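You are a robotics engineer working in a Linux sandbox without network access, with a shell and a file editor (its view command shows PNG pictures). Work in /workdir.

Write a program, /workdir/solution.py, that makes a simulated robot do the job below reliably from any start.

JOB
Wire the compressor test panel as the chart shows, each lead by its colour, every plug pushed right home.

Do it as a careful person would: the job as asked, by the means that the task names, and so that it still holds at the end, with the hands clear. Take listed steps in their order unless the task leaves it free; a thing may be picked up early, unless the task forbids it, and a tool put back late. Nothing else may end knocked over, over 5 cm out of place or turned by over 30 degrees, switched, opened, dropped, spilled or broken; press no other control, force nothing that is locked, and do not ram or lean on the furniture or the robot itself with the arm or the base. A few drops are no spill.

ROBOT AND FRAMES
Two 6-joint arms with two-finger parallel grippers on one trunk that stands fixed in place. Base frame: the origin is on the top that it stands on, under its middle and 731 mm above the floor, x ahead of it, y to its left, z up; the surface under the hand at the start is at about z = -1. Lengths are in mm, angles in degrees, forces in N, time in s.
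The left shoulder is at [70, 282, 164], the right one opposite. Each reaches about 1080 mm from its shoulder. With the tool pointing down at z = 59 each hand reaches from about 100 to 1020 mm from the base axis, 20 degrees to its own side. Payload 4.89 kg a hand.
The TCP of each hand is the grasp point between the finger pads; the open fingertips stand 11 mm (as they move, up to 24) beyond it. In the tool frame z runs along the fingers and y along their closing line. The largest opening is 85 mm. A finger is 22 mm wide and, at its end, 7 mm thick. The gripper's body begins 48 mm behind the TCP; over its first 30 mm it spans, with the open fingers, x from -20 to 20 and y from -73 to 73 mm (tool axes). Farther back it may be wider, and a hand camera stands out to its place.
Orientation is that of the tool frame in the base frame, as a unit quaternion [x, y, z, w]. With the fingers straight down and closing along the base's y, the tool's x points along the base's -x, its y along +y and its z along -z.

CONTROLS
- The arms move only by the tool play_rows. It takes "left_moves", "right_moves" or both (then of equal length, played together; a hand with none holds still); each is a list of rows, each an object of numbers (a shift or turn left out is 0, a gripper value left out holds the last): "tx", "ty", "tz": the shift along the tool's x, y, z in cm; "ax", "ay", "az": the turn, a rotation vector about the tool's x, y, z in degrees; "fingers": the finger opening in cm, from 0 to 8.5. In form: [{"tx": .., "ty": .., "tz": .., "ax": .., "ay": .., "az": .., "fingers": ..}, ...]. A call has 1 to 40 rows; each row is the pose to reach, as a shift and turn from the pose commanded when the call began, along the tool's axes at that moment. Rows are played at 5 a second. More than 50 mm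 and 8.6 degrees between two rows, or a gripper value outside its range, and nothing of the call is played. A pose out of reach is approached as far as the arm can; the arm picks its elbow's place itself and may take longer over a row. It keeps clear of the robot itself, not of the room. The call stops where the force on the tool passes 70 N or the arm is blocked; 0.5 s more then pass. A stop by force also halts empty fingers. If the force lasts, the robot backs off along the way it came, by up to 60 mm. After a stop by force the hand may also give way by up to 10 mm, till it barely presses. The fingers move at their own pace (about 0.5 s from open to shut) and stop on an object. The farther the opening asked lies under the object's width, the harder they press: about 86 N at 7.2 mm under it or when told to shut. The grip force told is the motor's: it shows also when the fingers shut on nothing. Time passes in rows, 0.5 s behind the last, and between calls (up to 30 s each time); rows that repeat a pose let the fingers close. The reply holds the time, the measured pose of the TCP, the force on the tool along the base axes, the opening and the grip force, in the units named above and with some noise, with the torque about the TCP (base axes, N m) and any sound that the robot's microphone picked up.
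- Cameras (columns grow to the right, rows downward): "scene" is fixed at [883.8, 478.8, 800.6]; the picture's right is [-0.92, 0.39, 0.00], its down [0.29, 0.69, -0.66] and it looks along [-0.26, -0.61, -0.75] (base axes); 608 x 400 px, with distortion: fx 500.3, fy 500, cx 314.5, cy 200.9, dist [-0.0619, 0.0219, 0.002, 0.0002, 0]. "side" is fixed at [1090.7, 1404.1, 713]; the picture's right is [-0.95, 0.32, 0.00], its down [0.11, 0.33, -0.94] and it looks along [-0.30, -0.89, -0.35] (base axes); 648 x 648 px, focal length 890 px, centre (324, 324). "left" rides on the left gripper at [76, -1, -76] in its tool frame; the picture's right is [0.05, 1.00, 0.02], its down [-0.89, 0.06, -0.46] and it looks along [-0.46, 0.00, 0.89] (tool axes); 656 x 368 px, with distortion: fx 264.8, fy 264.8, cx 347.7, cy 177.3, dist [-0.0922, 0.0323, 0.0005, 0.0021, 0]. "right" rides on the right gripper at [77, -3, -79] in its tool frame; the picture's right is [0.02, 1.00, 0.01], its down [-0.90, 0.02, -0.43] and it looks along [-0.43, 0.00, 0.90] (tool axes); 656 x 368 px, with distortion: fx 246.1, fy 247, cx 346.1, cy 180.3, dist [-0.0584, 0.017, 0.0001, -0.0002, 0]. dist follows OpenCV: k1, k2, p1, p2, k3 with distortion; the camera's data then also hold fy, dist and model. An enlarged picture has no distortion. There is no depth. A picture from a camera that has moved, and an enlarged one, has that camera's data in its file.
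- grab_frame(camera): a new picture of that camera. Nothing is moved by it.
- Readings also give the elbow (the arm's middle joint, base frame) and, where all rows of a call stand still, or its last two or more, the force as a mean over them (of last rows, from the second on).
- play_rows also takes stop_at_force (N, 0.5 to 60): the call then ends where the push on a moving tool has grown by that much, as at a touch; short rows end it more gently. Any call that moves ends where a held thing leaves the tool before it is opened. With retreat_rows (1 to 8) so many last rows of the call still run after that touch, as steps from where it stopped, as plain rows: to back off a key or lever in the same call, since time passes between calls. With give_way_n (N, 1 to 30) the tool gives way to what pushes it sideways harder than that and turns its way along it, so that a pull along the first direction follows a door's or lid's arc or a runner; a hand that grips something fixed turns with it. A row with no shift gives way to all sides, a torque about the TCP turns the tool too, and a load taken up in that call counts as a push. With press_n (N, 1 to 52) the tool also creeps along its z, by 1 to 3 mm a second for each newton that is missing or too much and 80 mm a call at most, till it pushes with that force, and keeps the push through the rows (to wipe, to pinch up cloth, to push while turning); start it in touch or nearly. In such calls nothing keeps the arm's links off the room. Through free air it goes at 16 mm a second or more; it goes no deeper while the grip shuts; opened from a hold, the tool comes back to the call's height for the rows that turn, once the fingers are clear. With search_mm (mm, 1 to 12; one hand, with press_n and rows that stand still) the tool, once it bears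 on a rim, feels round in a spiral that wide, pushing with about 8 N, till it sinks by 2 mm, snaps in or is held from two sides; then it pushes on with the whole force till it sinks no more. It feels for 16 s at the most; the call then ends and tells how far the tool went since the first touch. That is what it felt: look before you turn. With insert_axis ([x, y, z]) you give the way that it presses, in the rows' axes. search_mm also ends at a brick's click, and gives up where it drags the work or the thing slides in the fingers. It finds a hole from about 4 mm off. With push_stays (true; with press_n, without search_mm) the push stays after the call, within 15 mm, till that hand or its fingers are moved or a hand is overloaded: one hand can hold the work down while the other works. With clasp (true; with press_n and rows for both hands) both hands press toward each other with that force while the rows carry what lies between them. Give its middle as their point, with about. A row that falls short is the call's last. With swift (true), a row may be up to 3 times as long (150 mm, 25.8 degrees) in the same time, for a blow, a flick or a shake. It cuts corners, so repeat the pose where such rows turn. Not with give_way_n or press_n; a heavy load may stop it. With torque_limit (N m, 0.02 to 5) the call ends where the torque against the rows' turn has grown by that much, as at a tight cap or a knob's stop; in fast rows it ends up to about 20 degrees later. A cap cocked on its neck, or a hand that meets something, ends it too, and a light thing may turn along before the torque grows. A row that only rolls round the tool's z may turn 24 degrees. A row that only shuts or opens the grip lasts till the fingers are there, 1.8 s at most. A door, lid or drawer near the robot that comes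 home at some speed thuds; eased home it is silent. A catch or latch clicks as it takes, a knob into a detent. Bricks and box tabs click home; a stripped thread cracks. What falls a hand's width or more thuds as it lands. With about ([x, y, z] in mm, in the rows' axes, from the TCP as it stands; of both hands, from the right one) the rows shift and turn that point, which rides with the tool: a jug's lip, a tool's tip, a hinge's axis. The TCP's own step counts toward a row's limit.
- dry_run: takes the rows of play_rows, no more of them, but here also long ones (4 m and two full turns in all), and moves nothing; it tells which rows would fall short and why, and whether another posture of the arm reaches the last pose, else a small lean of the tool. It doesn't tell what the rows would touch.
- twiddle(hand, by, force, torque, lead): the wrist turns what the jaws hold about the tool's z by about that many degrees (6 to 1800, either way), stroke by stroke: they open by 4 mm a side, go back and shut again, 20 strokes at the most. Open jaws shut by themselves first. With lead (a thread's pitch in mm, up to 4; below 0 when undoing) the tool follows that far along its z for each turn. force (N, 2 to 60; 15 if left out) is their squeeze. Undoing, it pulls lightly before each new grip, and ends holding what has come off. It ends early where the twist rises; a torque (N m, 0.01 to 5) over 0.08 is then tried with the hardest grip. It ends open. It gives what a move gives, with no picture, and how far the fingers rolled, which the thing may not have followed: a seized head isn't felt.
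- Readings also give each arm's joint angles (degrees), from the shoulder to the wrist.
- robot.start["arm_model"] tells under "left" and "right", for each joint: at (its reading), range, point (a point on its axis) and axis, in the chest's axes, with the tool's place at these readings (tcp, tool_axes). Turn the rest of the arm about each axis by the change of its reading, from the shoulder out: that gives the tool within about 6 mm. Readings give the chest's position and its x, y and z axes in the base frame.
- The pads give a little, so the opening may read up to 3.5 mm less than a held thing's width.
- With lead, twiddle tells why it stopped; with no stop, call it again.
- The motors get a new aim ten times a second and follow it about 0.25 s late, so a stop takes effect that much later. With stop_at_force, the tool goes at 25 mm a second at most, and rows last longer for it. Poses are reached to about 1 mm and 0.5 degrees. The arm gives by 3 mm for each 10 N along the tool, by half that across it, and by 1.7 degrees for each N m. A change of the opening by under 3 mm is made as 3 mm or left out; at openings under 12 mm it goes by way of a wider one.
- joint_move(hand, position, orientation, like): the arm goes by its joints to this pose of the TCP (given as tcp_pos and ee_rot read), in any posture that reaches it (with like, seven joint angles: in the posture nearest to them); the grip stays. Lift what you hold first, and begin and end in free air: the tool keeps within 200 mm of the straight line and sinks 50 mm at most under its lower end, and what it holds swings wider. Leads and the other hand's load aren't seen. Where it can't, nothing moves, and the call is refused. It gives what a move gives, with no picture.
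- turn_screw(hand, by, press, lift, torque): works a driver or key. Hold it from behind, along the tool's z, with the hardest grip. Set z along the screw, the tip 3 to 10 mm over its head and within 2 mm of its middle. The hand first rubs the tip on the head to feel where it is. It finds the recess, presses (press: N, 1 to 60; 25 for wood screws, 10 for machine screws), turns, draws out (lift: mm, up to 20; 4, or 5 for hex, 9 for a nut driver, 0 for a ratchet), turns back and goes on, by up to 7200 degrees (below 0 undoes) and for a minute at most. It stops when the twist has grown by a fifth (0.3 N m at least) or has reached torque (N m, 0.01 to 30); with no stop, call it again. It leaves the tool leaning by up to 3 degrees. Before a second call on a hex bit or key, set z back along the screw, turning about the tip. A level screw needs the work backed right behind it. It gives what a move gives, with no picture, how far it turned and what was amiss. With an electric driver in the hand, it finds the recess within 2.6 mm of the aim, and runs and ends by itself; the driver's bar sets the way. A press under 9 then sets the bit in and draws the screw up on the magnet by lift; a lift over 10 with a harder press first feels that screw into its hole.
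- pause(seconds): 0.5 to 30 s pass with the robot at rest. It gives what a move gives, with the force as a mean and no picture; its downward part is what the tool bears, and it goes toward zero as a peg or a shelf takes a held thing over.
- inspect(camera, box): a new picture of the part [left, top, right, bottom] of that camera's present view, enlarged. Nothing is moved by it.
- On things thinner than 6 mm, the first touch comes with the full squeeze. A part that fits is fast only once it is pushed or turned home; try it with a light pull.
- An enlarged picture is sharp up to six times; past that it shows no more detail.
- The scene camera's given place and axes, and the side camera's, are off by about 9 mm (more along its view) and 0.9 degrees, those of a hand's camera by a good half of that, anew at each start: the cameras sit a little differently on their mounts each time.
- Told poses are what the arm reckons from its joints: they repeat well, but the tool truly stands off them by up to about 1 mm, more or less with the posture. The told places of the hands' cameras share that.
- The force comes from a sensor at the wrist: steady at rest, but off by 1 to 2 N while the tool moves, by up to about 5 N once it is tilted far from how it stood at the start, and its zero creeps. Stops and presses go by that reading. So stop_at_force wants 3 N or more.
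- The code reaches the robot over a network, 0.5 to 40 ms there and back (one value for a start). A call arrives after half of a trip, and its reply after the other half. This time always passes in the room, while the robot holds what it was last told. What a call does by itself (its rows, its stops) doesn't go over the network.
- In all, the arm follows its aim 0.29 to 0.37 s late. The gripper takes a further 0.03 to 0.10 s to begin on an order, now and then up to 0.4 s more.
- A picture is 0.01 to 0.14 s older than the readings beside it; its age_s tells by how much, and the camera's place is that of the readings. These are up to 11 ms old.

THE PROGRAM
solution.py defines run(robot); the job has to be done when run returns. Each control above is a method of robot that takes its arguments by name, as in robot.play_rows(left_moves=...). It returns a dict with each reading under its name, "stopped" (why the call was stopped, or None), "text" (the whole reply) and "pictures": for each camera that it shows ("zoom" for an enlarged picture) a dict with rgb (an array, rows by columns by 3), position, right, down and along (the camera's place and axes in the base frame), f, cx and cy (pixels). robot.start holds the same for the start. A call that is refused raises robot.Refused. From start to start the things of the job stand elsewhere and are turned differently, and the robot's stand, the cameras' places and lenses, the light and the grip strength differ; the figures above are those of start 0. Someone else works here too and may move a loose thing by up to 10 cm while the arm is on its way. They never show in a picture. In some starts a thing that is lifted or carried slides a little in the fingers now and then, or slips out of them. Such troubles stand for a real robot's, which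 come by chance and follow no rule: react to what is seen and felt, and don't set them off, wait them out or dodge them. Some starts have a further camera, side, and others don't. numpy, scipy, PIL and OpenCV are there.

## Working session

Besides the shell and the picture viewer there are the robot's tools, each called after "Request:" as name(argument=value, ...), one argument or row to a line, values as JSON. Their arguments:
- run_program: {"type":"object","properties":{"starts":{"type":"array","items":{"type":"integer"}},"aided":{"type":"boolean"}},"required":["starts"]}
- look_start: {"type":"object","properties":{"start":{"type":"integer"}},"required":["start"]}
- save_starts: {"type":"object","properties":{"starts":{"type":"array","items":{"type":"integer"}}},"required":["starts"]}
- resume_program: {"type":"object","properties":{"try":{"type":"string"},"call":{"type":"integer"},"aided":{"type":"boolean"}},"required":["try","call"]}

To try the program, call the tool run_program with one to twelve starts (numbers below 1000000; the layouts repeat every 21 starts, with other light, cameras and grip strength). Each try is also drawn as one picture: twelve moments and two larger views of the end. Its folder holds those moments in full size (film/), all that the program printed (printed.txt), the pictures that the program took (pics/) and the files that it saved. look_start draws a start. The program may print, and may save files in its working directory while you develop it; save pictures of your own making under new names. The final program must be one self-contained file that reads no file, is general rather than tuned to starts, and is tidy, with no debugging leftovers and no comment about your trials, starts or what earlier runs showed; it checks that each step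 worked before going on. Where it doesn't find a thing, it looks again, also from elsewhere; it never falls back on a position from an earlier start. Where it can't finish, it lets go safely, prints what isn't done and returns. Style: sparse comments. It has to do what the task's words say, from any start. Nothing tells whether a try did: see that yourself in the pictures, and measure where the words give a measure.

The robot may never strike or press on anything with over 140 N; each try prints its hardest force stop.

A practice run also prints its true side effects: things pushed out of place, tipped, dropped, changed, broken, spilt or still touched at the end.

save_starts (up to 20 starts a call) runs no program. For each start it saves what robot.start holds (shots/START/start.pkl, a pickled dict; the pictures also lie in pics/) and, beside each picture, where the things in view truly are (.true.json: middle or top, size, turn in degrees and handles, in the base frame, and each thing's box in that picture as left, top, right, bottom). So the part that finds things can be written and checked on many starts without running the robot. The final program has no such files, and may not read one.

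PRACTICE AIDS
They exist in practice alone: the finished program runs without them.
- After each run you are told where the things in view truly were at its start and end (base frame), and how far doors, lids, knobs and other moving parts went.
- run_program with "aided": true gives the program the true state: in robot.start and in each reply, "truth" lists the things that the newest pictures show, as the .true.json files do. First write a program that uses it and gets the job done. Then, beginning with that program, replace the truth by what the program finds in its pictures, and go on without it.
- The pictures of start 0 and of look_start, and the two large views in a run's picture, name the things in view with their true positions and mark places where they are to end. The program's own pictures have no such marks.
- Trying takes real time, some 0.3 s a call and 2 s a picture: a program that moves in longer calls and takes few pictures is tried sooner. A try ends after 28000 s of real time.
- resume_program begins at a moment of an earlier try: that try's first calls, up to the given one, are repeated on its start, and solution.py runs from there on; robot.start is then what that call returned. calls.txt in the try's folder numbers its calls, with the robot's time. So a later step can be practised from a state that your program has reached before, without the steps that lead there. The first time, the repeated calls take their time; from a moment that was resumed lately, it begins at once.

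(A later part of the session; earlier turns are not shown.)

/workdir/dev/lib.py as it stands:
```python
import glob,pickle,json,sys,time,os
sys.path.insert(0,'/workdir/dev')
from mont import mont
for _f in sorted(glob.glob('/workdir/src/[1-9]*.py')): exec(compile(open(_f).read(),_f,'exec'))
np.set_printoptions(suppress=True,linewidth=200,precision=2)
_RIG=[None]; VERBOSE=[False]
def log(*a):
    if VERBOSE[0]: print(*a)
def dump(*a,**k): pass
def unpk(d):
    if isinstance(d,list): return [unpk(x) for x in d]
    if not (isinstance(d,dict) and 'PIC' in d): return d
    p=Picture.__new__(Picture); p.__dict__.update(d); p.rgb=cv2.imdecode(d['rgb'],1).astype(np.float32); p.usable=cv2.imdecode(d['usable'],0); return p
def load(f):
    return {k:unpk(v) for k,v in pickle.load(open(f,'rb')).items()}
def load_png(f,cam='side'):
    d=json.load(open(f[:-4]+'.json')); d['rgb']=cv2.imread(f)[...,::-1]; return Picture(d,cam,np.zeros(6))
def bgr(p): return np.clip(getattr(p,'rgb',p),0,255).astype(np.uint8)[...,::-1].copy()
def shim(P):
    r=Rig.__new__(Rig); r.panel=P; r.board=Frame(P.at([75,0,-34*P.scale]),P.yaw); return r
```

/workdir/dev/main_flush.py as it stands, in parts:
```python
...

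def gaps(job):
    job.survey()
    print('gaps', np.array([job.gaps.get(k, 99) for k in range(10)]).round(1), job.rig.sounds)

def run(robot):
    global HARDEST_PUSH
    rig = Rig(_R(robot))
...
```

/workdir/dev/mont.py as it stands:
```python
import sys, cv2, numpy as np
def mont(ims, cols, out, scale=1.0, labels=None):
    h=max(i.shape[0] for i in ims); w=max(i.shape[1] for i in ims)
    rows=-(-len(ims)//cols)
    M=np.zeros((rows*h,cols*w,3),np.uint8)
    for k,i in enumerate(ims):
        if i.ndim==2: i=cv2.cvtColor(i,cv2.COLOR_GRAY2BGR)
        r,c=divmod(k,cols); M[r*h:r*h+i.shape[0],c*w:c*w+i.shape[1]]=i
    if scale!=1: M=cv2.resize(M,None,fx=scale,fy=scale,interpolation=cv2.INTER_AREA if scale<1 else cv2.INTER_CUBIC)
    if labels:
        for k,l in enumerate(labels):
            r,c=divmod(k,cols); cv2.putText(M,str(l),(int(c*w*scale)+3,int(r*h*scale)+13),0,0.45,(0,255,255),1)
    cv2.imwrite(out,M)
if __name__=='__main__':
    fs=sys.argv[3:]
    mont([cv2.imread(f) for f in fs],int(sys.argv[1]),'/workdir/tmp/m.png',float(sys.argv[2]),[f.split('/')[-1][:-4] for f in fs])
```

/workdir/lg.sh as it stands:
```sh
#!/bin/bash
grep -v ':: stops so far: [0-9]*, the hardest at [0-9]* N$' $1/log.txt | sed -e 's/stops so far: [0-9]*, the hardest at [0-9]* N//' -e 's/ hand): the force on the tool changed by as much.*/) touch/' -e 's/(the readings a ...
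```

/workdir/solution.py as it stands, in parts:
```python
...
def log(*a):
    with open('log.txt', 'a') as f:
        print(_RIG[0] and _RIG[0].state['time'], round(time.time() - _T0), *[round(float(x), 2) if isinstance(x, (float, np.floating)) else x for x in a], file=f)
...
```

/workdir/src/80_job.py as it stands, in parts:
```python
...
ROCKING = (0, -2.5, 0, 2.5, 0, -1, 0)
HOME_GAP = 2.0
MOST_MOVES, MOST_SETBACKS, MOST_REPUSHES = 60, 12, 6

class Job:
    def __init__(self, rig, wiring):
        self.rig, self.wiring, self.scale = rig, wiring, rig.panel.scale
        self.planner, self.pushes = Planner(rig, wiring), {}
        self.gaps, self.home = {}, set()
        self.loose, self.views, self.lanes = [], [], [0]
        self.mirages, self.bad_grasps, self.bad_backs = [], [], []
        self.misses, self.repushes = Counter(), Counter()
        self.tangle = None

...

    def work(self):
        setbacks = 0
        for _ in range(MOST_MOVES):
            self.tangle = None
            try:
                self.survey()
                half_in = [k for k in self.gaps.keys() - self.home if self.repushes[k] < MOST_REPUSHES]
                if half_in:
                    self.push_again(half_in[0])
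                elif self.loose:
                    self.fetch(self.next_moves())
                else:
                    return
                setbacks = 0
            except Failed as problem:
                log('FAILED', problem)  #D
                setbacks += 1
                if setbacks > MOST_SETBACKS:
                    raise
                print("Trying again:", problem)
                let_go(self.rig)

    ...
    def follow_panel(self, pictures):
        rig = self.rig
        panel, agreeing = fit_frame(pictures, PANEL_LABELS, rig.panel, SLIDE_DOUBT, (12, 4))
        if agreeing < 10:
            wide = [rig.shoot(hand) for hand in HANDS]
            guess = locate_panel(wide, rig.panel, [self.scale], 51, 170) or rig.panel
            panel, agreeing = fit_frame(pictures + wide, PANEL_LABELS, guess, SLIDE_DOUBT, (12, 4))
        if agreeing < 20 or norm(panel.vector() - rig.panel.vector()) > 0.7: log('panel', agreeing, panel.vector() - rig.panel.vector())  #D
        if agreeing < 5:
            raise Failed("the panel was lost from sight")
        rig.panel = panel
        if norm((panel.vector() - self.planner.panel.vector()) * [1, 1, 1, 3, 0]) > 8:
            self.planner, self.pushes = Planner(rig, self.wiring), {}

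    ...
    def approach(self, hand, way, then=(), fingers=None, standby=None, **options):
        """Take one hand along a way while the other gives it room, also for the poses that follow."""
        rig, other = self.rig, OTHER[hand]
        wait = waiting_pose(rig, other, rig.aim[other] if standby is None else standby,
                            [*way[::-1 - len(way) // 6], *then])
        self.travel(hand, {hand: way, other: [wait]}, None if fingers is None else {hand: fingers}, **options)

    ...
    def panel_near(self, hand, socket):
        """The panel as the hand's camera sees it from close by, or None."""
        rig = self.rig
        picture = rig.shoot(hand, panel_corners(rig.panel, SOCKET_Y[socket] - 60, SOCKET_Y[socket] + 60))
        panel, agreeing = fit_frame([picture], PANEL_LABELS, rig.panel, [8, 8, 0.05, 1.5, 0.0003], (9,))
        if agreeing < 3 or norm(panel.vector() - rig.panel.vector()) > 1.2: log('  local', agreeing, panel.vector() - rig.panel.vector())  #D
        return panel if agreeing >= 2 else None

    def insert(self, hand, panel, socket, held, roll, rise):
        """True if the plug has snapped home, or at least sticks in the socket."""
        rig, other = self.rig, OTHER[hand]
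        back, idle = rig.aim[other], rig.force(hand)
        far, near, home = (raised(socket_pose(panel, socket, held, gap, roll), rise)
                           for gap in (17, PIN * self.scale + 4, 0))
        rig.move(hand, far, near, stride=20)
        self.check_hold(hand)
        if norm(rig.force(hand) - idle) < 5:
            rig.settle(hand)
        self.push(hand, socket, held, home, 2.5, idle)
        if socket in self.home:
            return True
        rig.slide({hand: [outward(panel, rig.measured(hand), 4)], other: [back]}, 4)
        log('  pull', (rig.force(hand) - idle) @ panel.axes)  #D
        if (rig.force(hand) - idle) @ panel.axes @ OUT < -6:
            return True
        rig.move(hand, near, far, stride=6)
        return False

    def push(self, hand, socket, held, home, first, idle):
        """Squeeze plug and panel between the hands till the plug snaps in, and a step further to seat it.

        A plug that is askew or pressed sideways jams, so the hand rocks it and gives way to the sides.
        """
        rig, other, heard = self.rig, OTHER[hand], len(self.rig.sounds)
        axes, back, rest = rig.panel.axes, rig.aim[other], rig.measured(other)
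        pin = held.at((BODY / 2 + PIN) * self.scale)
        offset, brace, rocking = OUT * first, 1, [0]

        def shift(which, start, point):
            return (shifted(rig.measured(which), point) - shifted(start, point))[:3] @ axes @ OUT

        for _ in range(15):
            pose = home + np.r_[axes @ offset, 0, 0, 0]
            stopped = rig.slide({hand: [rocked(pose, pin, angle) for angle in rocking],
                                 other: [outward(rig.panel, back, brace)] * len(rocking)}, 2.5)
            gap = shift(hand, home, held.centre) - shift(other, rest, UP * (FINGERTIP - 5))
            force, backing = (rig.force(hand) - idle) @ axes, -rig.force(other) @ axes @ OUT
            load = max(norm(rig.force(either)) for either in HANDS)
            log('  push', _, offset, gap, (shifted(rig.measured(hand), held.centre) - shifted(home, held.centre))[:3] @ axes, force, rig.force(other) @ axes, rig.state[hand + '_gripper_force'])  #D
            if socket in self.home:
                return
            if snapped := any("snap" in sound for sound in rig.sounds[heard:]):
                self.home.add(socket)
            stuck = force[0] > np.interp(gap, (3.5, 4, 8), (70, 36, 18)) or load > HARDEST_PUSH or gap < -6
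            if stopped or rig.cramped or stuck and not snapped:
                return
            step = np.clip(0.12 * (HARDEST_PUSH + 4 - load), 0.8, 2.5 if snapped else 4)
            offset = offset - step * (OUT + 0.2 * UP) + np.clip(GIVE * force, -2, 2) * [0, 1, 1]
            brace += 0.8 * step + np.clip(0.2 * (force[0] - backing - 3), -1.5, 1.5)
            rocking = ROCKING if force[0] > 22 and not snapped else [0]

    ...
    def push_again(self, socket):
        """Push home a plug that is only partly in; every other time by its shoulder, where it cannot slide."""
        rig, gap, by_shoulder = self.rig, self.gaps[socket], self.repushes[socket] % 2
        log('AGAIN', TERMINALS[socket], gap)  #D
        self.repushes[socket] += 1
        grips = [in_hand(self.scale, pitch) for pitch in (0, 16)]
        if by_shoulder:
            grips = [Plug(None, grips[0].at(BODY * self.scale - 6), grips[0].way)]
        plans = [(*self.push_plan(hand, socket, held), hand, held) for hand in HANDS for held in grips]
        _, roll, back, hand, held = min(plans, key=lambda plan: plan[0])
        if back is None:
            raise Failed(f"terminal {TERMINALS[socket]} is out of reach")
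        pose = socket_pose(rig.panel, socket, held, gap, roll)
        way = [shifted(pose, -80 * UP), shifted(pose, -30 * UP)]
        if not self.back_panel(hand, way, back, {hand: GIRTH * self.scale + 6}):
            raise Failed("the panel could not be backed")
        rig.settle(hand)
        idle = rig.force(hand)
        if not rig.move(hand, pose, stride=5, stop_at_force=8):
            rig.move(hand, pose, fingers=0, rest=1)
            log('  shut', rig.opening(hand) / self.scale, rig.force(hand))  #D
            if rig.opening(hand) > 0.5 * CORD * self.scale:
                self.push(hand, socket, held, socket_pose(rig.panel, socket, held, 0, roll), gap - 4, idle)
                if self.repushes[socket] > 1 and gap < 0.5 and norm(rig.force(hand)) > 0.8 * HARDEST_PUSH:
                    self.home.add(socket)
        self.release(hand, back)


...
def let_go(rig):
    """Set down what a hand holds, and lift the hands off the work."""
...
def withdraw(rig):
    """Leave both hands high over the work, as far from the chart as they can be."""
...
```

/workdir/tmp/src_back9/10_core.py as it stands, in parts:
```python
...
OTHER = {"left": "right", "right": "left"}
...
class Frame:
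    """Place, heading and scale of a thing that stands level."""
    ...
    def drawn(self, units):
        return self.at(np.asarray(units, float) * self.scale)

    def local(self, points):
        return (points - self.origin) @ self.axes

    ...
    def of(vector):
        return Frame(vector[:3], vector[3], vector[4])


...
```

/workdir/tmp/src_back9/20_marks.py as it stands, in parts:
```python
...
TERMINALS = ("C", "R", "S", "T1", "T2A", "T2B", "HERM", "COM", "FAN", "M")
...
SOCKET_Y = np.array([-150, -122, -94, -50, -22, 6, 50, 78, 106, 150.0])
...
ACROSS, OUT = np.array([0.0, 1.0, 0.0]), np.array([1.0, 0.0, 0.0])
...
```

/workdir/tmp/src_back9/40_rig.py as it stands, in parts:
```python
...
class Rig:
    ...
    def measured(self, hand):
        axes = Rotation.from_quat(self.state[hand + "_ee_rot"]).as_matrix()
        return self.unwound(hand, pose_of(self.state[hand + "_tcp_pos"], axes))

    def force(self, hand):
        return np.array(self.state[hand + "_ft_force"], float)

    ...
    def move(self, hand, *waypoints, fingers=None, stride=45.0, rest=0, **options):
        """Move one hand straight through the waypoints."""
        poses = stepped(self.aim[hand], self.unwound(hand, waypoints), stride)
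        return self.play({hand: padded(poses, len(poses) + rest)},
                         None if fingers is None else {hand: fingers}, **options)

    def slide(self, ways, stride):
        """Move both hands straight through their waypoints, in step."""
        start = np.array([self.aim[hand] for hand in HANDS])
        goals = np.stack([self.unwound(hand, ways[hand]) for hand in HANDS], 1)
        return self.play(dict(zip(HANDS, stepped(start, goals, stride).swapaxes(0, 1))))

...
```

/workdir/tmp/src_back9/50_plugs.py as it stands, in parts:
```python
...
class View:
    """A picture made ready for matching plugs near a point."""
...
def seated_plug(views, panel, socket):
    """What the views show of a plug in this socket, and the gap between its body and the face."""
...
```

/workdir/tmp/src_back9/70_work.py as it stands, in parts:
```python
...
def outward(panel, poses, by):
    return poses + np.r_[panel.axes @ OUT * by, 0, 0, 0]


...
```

Request:
resume_program(
  try="049_start130",
  call=143,
)

```text
start 130: the program ran to its end; ended at 306 s after 19 calls; force stops 0; side effects: none; picture: runs/050_start130/film.png
truly, at the start (base frame, mm): black test lead middle [631.0, 50.0, 6.0]; black bullet plug middle [535.0, 6.0, 9.0], turned 91.0 degrees; black bullet plug middle [536.0, 81.0, 9.0], turned 84.0 degrees; red test lead middle [652.0, -238.0, 6.0]; red bullet plug middle [566.0, -253.0, 9.0], turned 71.0 degrees; red bullet plug middle [549.0, -201.0, 9.0], turned 93.0 degrees; yellow test lead middle [604.0, 128.0, 6.0]; yellow bullet plug middle [528.0, 135.0, 9.0], turned 44.0 degrees; yellow bullet plug middle [503.0, 165.0, 9.0], turned 93.0 degrees; blue test lead middle [610.0, -140.0, 6.0]; blue bullet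 plug middle [507.0, -131.0, 9.0], turned 67.0 degrees; blue bullet plug middle [525.0, -118.0, 9.0], turned 95.0 degrees; white test lead middle [602.0, 13.0, 7.0]; white bullet plug middle [545.0, -81.0, 9.0], turned 124.0 degrees; white bullet plug middle [488.0, 26.0, 9.0], turned 116.0 degrees; compressor test panel middle [425.0, -53.0, 38.0], turned 95.0 degrees
truly, at the end (base frame, mm): black test lead middle [599.0, -151.0, 14.0]; black bullet plug middle [487.0, -227.0, 44.0], turned 95.0 degrees; black bullet plug middle [585.0, -6.0, 9.0], turned 13.0 degrees; red test lead middle [558.0, -132.0, 25.0]; red bullet plug middle [475.0, -76.0, 43.0], turned 94.0 degrees; red bullet plug middle [485.0, -193.0, 43.0], turned 96.0 degrees; yellow test lead middle [605.0, 128.0, 6.0]; yellow bullet plug middle [527.0, 135.0, 9.0], turned 49.0 degrees; yellow bullet plug middle [503.0, 165.0, 9.0], turned 86.0 degrees; blue test lead middle [623.0, 287.0, -5.0]; blue bullet plug middle [549.0, 224.0, -3.0], turned 105.0 degrees; blue bullet plug middle [517.0, 283.0, -2.0], turned 100.0 degrees; white test lead middle [614.0, 402.0, -5.0]; white bullet plug middle [534.0, 348.0, -3.0], turned 97.0 degrees; white bullet plug middle [508.0, 413.0, -2.0], turned 109.0 degrees; compressor test panel middle [423.0, -54.0, 38.0], turned 94.0 degrees
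start F [-6.32 -1.31  1.3 ] other [-5.2 -1.1  2.1] hand [-1.2  0.   0. ] marks 3 [ 0.92 -0.28  0.  ]
out 4 F [-9.83 -0.04  1.4 ] other [-2.25 -1.83  0.7 ] hand [ 1.7  -0.13 -0.2 ] marks 3 [4.01 0.26 0.  ]
out 8 F [-9.37  2.03  0.7 ] other [-1.91 -1.36  0.7 ] hand [6.43 0.11 0.  ] marks 3 [8.23 0.26 0.  ]
up 8 F [ -0.12  -0.19 -10.4 ] other [-2.03 -1.55  0.6 ] hand [9.62 1.16 3.7 ] marks 2 [15.2   5.28  0.  ]
back in F [ 8.59 -1.77 -3.6 ] other [-2.61 -1.3   0.9 ] hand [-1.35 -0.59  0.6 ] marks 3 [ 1.34 -0.31  0.  ]
push 0 [0. 0. 0.] [ 6.64 -0.76  0.7 ] -0.8278038349790544 [15.39 -4.61 -4.1 ] 9.849181674811954 []
push 1 [-4.   -1.38 -2.03] [ 6.34 -0.73  0.9 ] -0.7203482834840826 [23.45 -1.52 -0.4 ] 22.44224559473889 []
push 2 [-8.   -1.84 -2.95] [ 4.63 -0.7   0.8 ] -0.7203482834840826 [28.43  0.6   1.8 ] 32.55835564817578 []
push 3 [-11.22  -1.66  -3.05] [ 3.85 -0.44  1.1 ] -0.8200469860573839 [36.34 -0.92  0.6 ] 36.96061225924586 []
push 4 [-13.91  -1.94  -3.41] [ 0.43 -0.58  0.8 ] -0.8122901371357135 [31.7   0.04  1.3 ] 44.09465841781275 ['heard: snap']
```

```bash
cd /workdir; for r in 035_start49 035_start54 039_start101 039_start103 041_start120 043_start141; do echo == $r; ./lg.sh runs/$r 120 | grep -B3 " pull " | grep "push\|pull"; done; python - <<'E'
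import glob,re,numpy as np
pts=[]
for f in glob.glob('/workdir/runs/0[34][0-9]_*/log.txt'):
    if int(f.split('/')[3][:3])<35: continue
    seq=[]
    for l in open(f):
        if ' push 0 ' in l: seq=[]
        if ' push ' in l and '::' not in l:
            v=[float(x) for x in re.findall(r'-?\d+\.?\d*',l.split('push')[1])]; seq.append((v[4],v[8]))
        if 'snap' in l: pts+=seq; seq=[]
a=np.array(pts)
for lo in np.arange(3,9,.5):
    m=(a[:,0]>=lo)&(a[:,0]<lo+.5)
    if m.any(): print(lo,m.sum(),np.sort(a[m,1])[-4:],'limit',np.interp(lo+.25,(3.5,4,8),(70,36,18)))
E
```

```text
== 035_start49
567.2 push 0 [2.5 0. 0. ] 9.86 [7.91 0.05 0.42] [15.5 1.11 -2.2 ] [-9.12 1.38 -0.8 ] 57.5
568.2 push 1 [-1.5 0.33 -1.46] 9.9 [ 7.78 -0.04 0.56] [27.18 3.06 -1.1 ] [-20.61 1.24 0.8 ] 57.3
569.7 pull [-0.49 0.11 0.8 ]
== 035_start54
311.3 push 0 [2.5 0. 0. ] 4.24 [ 4.21 -0.14 1.62] [ 3.53 -2.16 1.8 ] [-5.44 2.17 1.8 ] 35.7
312.3 push 1 [-1.5 -0.65 -0.26] 2.78 [ 2.8 -0.48 1.63] [-2.51 -0.05 0.8 ] [-0.33 1.27 0.7 ] 35.8
313.2 pull [-0.5 -1.96 1. ]
325.1 push 1 [-1.5 -0.2 -0.68] 12.11 [12.12 0.22 0.35] [-0.04 -0.61 -0.1 ] [-0.77 0.63 1.4 ] 35.8
326.0 pull [-0.41 -0.85 0.5 ]
371.7 push 0 [2.5 0. 0. ] 9.43 [ 9.43 -0.13 0.84] [ 0.37 -0.67 -0.3 ] [-0.2 0.99 0.9 ] 36.5
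372.6 pull [ 0.52 -1.15 -0.3 ]
477.6 push 0 [2.5 0. 0. ] 12.71 [12.65 -0.05 -0.59] [-0.66 -0.47 -0.2 ] [-0.23 1.28 0.7 ] 36.0
478.5 pull [-0.48 -0.25 0.1 ]
== 039_start101
300.1 push 0 [2.5 0. 0. ] 3.87 [ 3.88 -0.09 -0.09] [-1.32 1.57 1.7 ] [-0.63 0.58 2. ] 97.1
301.2 pull [-0.71 -1.73 -0.8 ]
== 039_start103
357.7 push 0 [2.5 0. 0. ] 9.25 [8.62 0.09 1.28] [14.57 -3.18 -1.5 ] [-9.22 -4. 1.3 ] 67.6
358.8 push 1 [-1.5 -0.96 -1.25] 9.31 [8.55 0.16 1.46] [24.17 -2.88 -1.6 ] [-20.09 -5.24 4.6 ] 67.5
360.2 pull [-0.49 -0.31 0.1 ]
== 041_start120
418.0 push 0 [2.5 0. 0. ] 9.12 [8.4 0.69 0.92] [15.8 -1.39 -1.8 ] [-4.54 1.22 -1.6 ] 30.5
419.0 push 1 [-1.5 -0.42 -1.34] 9.08 [8.18 0.96 1. ] [24.26 -2.4 -0.8 ] [-19.95 -1.88 0.6 ] 30.4
420.4 pull [-0.15 -0.33 0.1 ]
== 043_start141
269.8 push 0 [2.5 0. 0. ] 5.65 [ 5.43 -0.2 2.42] [ 7.99 -4.18 3.5 ] [-5.53 0.5 2.8 ] 94.4
270.9 pull [-0.49 -1.49 1.1 ]
3.0 172 [28.86 31.7  31.75 31.91] limit 70.0
3.5 208 [26.32 26.8  31.06 31.1 ] limit 53.0
4.0 239 [25.63 29.3  32.64 32.78] limit 34.875
4.5 233 [22.05 23.42 29.66 31.23] limit 32.625
5.0 164 [23.86 25.   28.55 28.93] limit 30.375
5.5 131 [18.94 19.63 25.34 25.96] limit 28.125
6.0 61 [12.57 12.6  18.26 19.83] limit 25.875
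6.5 9 [11.12 11.37 18.65 22.49] limit 23.625
7.0 5 [ 9.96 12.5  15.91 19.31] limit 21.375
7.5 2 [ 9.64 11.96] limit 19.125
8.0 1 [11.72] limit 18.0
```

```bash
cd /workdir && python - <<'E'
p='src/80_job.py'; s=open(p).read()
def sub(a,b):
    global s
    assert s.count(a)==1,a
    s=s.replace(a,b)
sub('''        if socket in self.home:
            return True
        rig.slide({hand: [outward(panel, rig.measured(hand), 4)], other: [back]}, 4)
        log('  pull', (rig.force(hand) - idle) @ panel.axes)  #D
        if (rig.force(hand) - idle) @ panel.axes @ OUT < -6:
            return True
        rig.move(hand, near, far, stride=6)
        return False
''','''        return socket in self.home or not self.draw_out(hand, panel, socket, back, idle)

    def draw_out(self, hand, panel, socket, back, idle):
        """Take the plug back from the socket; False if it sticks there and would drag the panel along."""
        rig, deepest = self.rig, self.rig.measured(hand)
        for distance in (4, 8, 13):
            rig.slide({hand: [outward(panel, deepest, distance)], OTHER[hand]: [back]}, 4)
            pull = (idle - rig.force(hand)) @ panel.axes @ OUT
            mouth = (self.panel_near(hand, socket) or panel).drawn(ACROSS * SOCKET_Y[socket])
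            log('  pull', distance, pull, panel.local(mouth) @ OUT)  #D
            if pull > 2.2 or panel.local(mouth) @ OUT > 4.5:
                rig.move(hand, deepest, stride=4)
                return False
        return True
''')
sub('''        rig, other = self.rig, OTHER[hand]
        back, idle = rig.aim[other], rig.force(hand)
''','''        rig = self.rig
        back, idle = rig.aim[OTHER[hand]], rig.force(hand)
''')
sub("np.interp(gap, (3.5, 4, 8), (70, 36, 18))","np.interp(gap, (3.5, 4, 7, 8.5), (70, 44, 36, 18))")
open(p,'w').write(s)
E
cat > dev/main_faults.py <<'E'

# practice only: make some pushes stop short or miss, to exercise draw_out and push_again
_push, _insert, _count = Job.push, Job.insert, [0]
def _short_insert(self, hand, panel, socket, held, roll, rise):
    global HARDEST_PUSH
    _count[0] += 1
    mode = {1: 'miss', 2: 'short', 4: 'short', 5: 'miss', 7: 'short', 10: 'short', 11: 'miss'}.get(_count[0])
    log('INSERT', TERMINALS[socket], mode)
    if mode == 'short': HARDEST_PUSH = 13 if _count[0] in (2, 4) else 4
    try:
        return _insert(self, hand, panel, socket, held, roll, 6 if mode == 'miss' else rise)
    finally:
        HARDEST_PUSH = 56.0
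Job.insert = _short_insert
E
./build.sh dev dev/main_faults.py
```

```text
2155 solution.py
```

Request:
run_program(
  starts=[130,140,149],
)

```text
start 130: the program ran to its end; ended at 860 s after 446 calls; force stops 0; side effects: none; picture: runs/051_start130/film.png
truly, at the start (base frame, mm): black test lead middle [631.0, 50.0, 6.0]; black bullet plug middle [535.0, 6.0, 9.0], turned 91.0 degrees; black bullet plug middle [536.0, 81.0, 9.0], turned 84.0 degrees; red test lead middle [652.0, -238.0, 6.0]; red bullet plug middle [566.0, -253.0, 9.0], turned 71.0 degrees; red bullet plug middle [549.0, -201.0, 9.0], turned 93.0 degrees; yellow test lead middle [604.0, 128.0, 6.0]; yellow bullet plug middle [528.0, 135.0, 9.0], turned 44.0 degrees; yellow bullet plug middle [503.0, 165.0, 9.0], turned 93.0 degrees; blue test lead middle [610.0, -140.0, 6.0]; blue bullet plug middle [507.0, -131.0, 9.0], turned 67.0 degrees; blue bullet plug middle [525.0, -118.0, 9.0], turned 95.0 degrees; white test lead middle [602.0, 13.0, 7.0]; white bullet plug middle [545.0, -81.0, 9.0], turned 124.0 degrees; white bullet plug middle [488.0, 26.0, 9.0], turned 116.0 degrees; compressor test panel middle [425.0, -53.0, 38.0], turned 95.0 degrees
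truly, at the end (base frame, mm): black test lead middle [570.0, -158.0, 21.0]; black bullet plug middle [486.0, -224.0, 43.0], turned 96.0 degrees; black bullet plug middle [474.0, -107.0, 43.0], turned 96.0 degrees; red test lead middle [555.0, -129.0, 24.0]; red bullet plug middle [470.0, -74.0, 43.0], turned 95.0 degrees; red bullet plug middle [483.0, -191.0, 43.0], turned 98.0 degrees; yellow test lead middle [557.0, -70.0, 24.0]; yellow bullet plug middle [480.0, -158.0, 43.0], turned 97.0 degrees; yellow bullet plug middle [462.0, 11.0, 43.0], turned 96.0 degrees; blue test lead middle [554.0, 4.0, 21.0]; blue bullet plug middle [467.0, -41.0, 43.0], turned 96.0 degrees; blue bullet plug middle [458.0, 44.0, 43.0], turned 95.0 degrees; white test lead middle [544.0, 93.0, 24.0]; white bullet plug middle [455.0, 77.0, 43.0], turned 96.0 degrees; white bullet plug middle [450.0, 129.0, 44.0], turned 94.0 degrees; wiring chart middle [213.0, -99.0, 124.0], turned 84.0 degrees
All plugs are home.

start 140: the program ran to its end; ended at 805 s after 422 calls; force stops 0; side effects: none; picture: runs/051_start140/film.png
truly, at the start (base frame, mm): black test lead middle [667.0, 100.0, 11.0]; black bullet plug middle [564.0, 112.0, 15.0], turned 55.0 degrees; black bullet plug middle [592.0, 154.0, 15.0], turned 64.0 degrees; red test lead middle [618.0, -120.0, 11.0]; red bullet plug middle [572.0, -173.0, 15.0], turned 97.0 degrees; red bullet plug middle [491.0, -129.0, 15.0], turned 121.0 degrees; yellow test lead middle [647.0, 196.0, 11.0]; yellow bullet plug middle [521.0, 189.0, 15.0], turned 92.0 degrees; yellow bullet plug middle [598.0, 244.0, 15.0], turned 102.0 degrees; blue test lead middle [635.0, -45.0, 11.0]; blue bullet plug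 middle [574.0, -71.0, 15.0], turned 81.0 degrees; blue bullet plug middle [519.0, -62.0, 15.0], turned 127.0 degrees; white test lead middle [620.0, 37.0, 11.0]; white bullet plug middle [558.0, 35.0, 15.0], turned 41.0 degrees; white bullet plug middle [509.0, 91.0, 15.0], turned 66.0 degrees; compressor test panel middle [436.0, 39.0, 44.0], turned 86.0 degrees
truly, at the end (base frame, mm): black test lead middle [567.0, -105.0, 35.0]; black bullet plug middle [487.0, -29.0, 49.0], turned 84.0 degrees; black bullet plug middle [474.0, -148.0, 49.0], turned -95.0 degrees; red test lead middle [560.0, -57.0, 29.0]; red bullet plug middle [490.0, 4.0, 49.0], turned 84.0 degrees; red bullet plug middle [478.0, -114.0, 49.0], turned 85.0 degrees; yellow test lead middle [566.0, -1.0, 36.0]; yellow bullet plug middle [481.0, -81.0, 49.0], turned -95.0 degrees; yellow bullet plug middle [499.0, 89.0, 49.0], turned -96.0 degrees; blue test lead middle [590.0, 72.0, 28.0]; blue bullet plug middle [493.0, 37.0, 49.0], turned 84.0 degrees; blue bullet plug middle [503.0, 123.0, 49.0], turned 84.0 degrees; white test lead middle [596.0, 181.0, 29.0]; white bullet plug middle [511.0, 208.0, 49.0], turned 83.0 degrees; white bullet plug middle [506.0, 156.0, 49.0], turned 84.0 degrees; compressor test panel middle [442.0, 35.0, 44.0], turned 84.0 degrees
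All plugs are home.

start 149: the program ran to its end; ended at 814 s after 442 calls; force stops 0; side effects: none; picture: runs/051_start149/film.png
truly, at the start (base frame, mm): black test lead middle [654.0, 137.0, 9.0]; black bullet plug middle [578.0, 89.0, 12.0], turned 122.0 degrees; black bullet plug middle [548.0, 135.0, 12.0], turned 107.0 degrees; red test lead middle [625.0, -141.0, 9.0]; red bullet plug middle [524.0, -189.0, 12.0], turned 110.0 degrees; red bullet plug middle [538.0, -124.0, 12.0], turned 92.0 degrees; yellow test lead middle [629.0, 242.0, 7.0]; yellow bullet plug middle [550.0, 174.0, 12.0], turned 103.0 degrees; yellow bullet plug middle [544.0, 219.0, 12.0], turned 135.0 degrees; blue test lead middle [601.0, -47.0, 9.0]; blue bullet plug middle [511.0, -123.0, 12.0], turned 149.0 degrees; blue bullet plug middle [565.0, -89.0, 12.0], turned 139.0 degrees; white test lead middle [635.0, 28.0, 9.0]; white bullet plug middle [520.0, 14.0, 12.0], turned 97.0 degrees; white bullet plug middle [563.0, 51.0, 12.0], turned 89.0 degrees; compressor test panel middle [435.0, 5.0, 40.0], turned 95.0 degrees
truly, at the end (base frame, mm): black test lead middle [583.0, -94.0, 26.0]; black bullet plug middle [498.0, -160.0, 45.0], turned 95.0 degrees; black bullet plug middle [487.0, -47.0, 45.0], turned 95.0 degrees; red test lead middle [577.0, -73.0, 31.0]; red bullet plug middle [485.0, -15.0, 45.0], turned 95.0 degrees; red bullet plug middle [495.0, -128.0, 45.0], turned -85.0 degrees; yellow test lead middle [570.0, -5.0, 25.0]; yellow bullet plug middle [492.0, -96.0, 45.0], turned 95.0 degrees; yellow bullet plug middle [477.0, 66.0, 45.0], turned 95.0 degrees; blue test lead middle [566.0, 78.0, 24.0]; blue bullet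 plug middle [482.0, 16.0, 45.0], turned 96.0 degrees; blue bullet plug middle [474.0, 98.0, 45.0], turned 95.0 degrees; white test lead middle [560.0, 173.0, 27.0]; white bullet plug middle [471.0, 129.0, 45.0], turned 95.0 degrees; white bullet plug middle [467.0, 179.0, 45.0], turned 95.0 degrees; compressor test panel middle [434.0, 5.0, 40.0], turned 95.0 degrees
All plugs are home.
```

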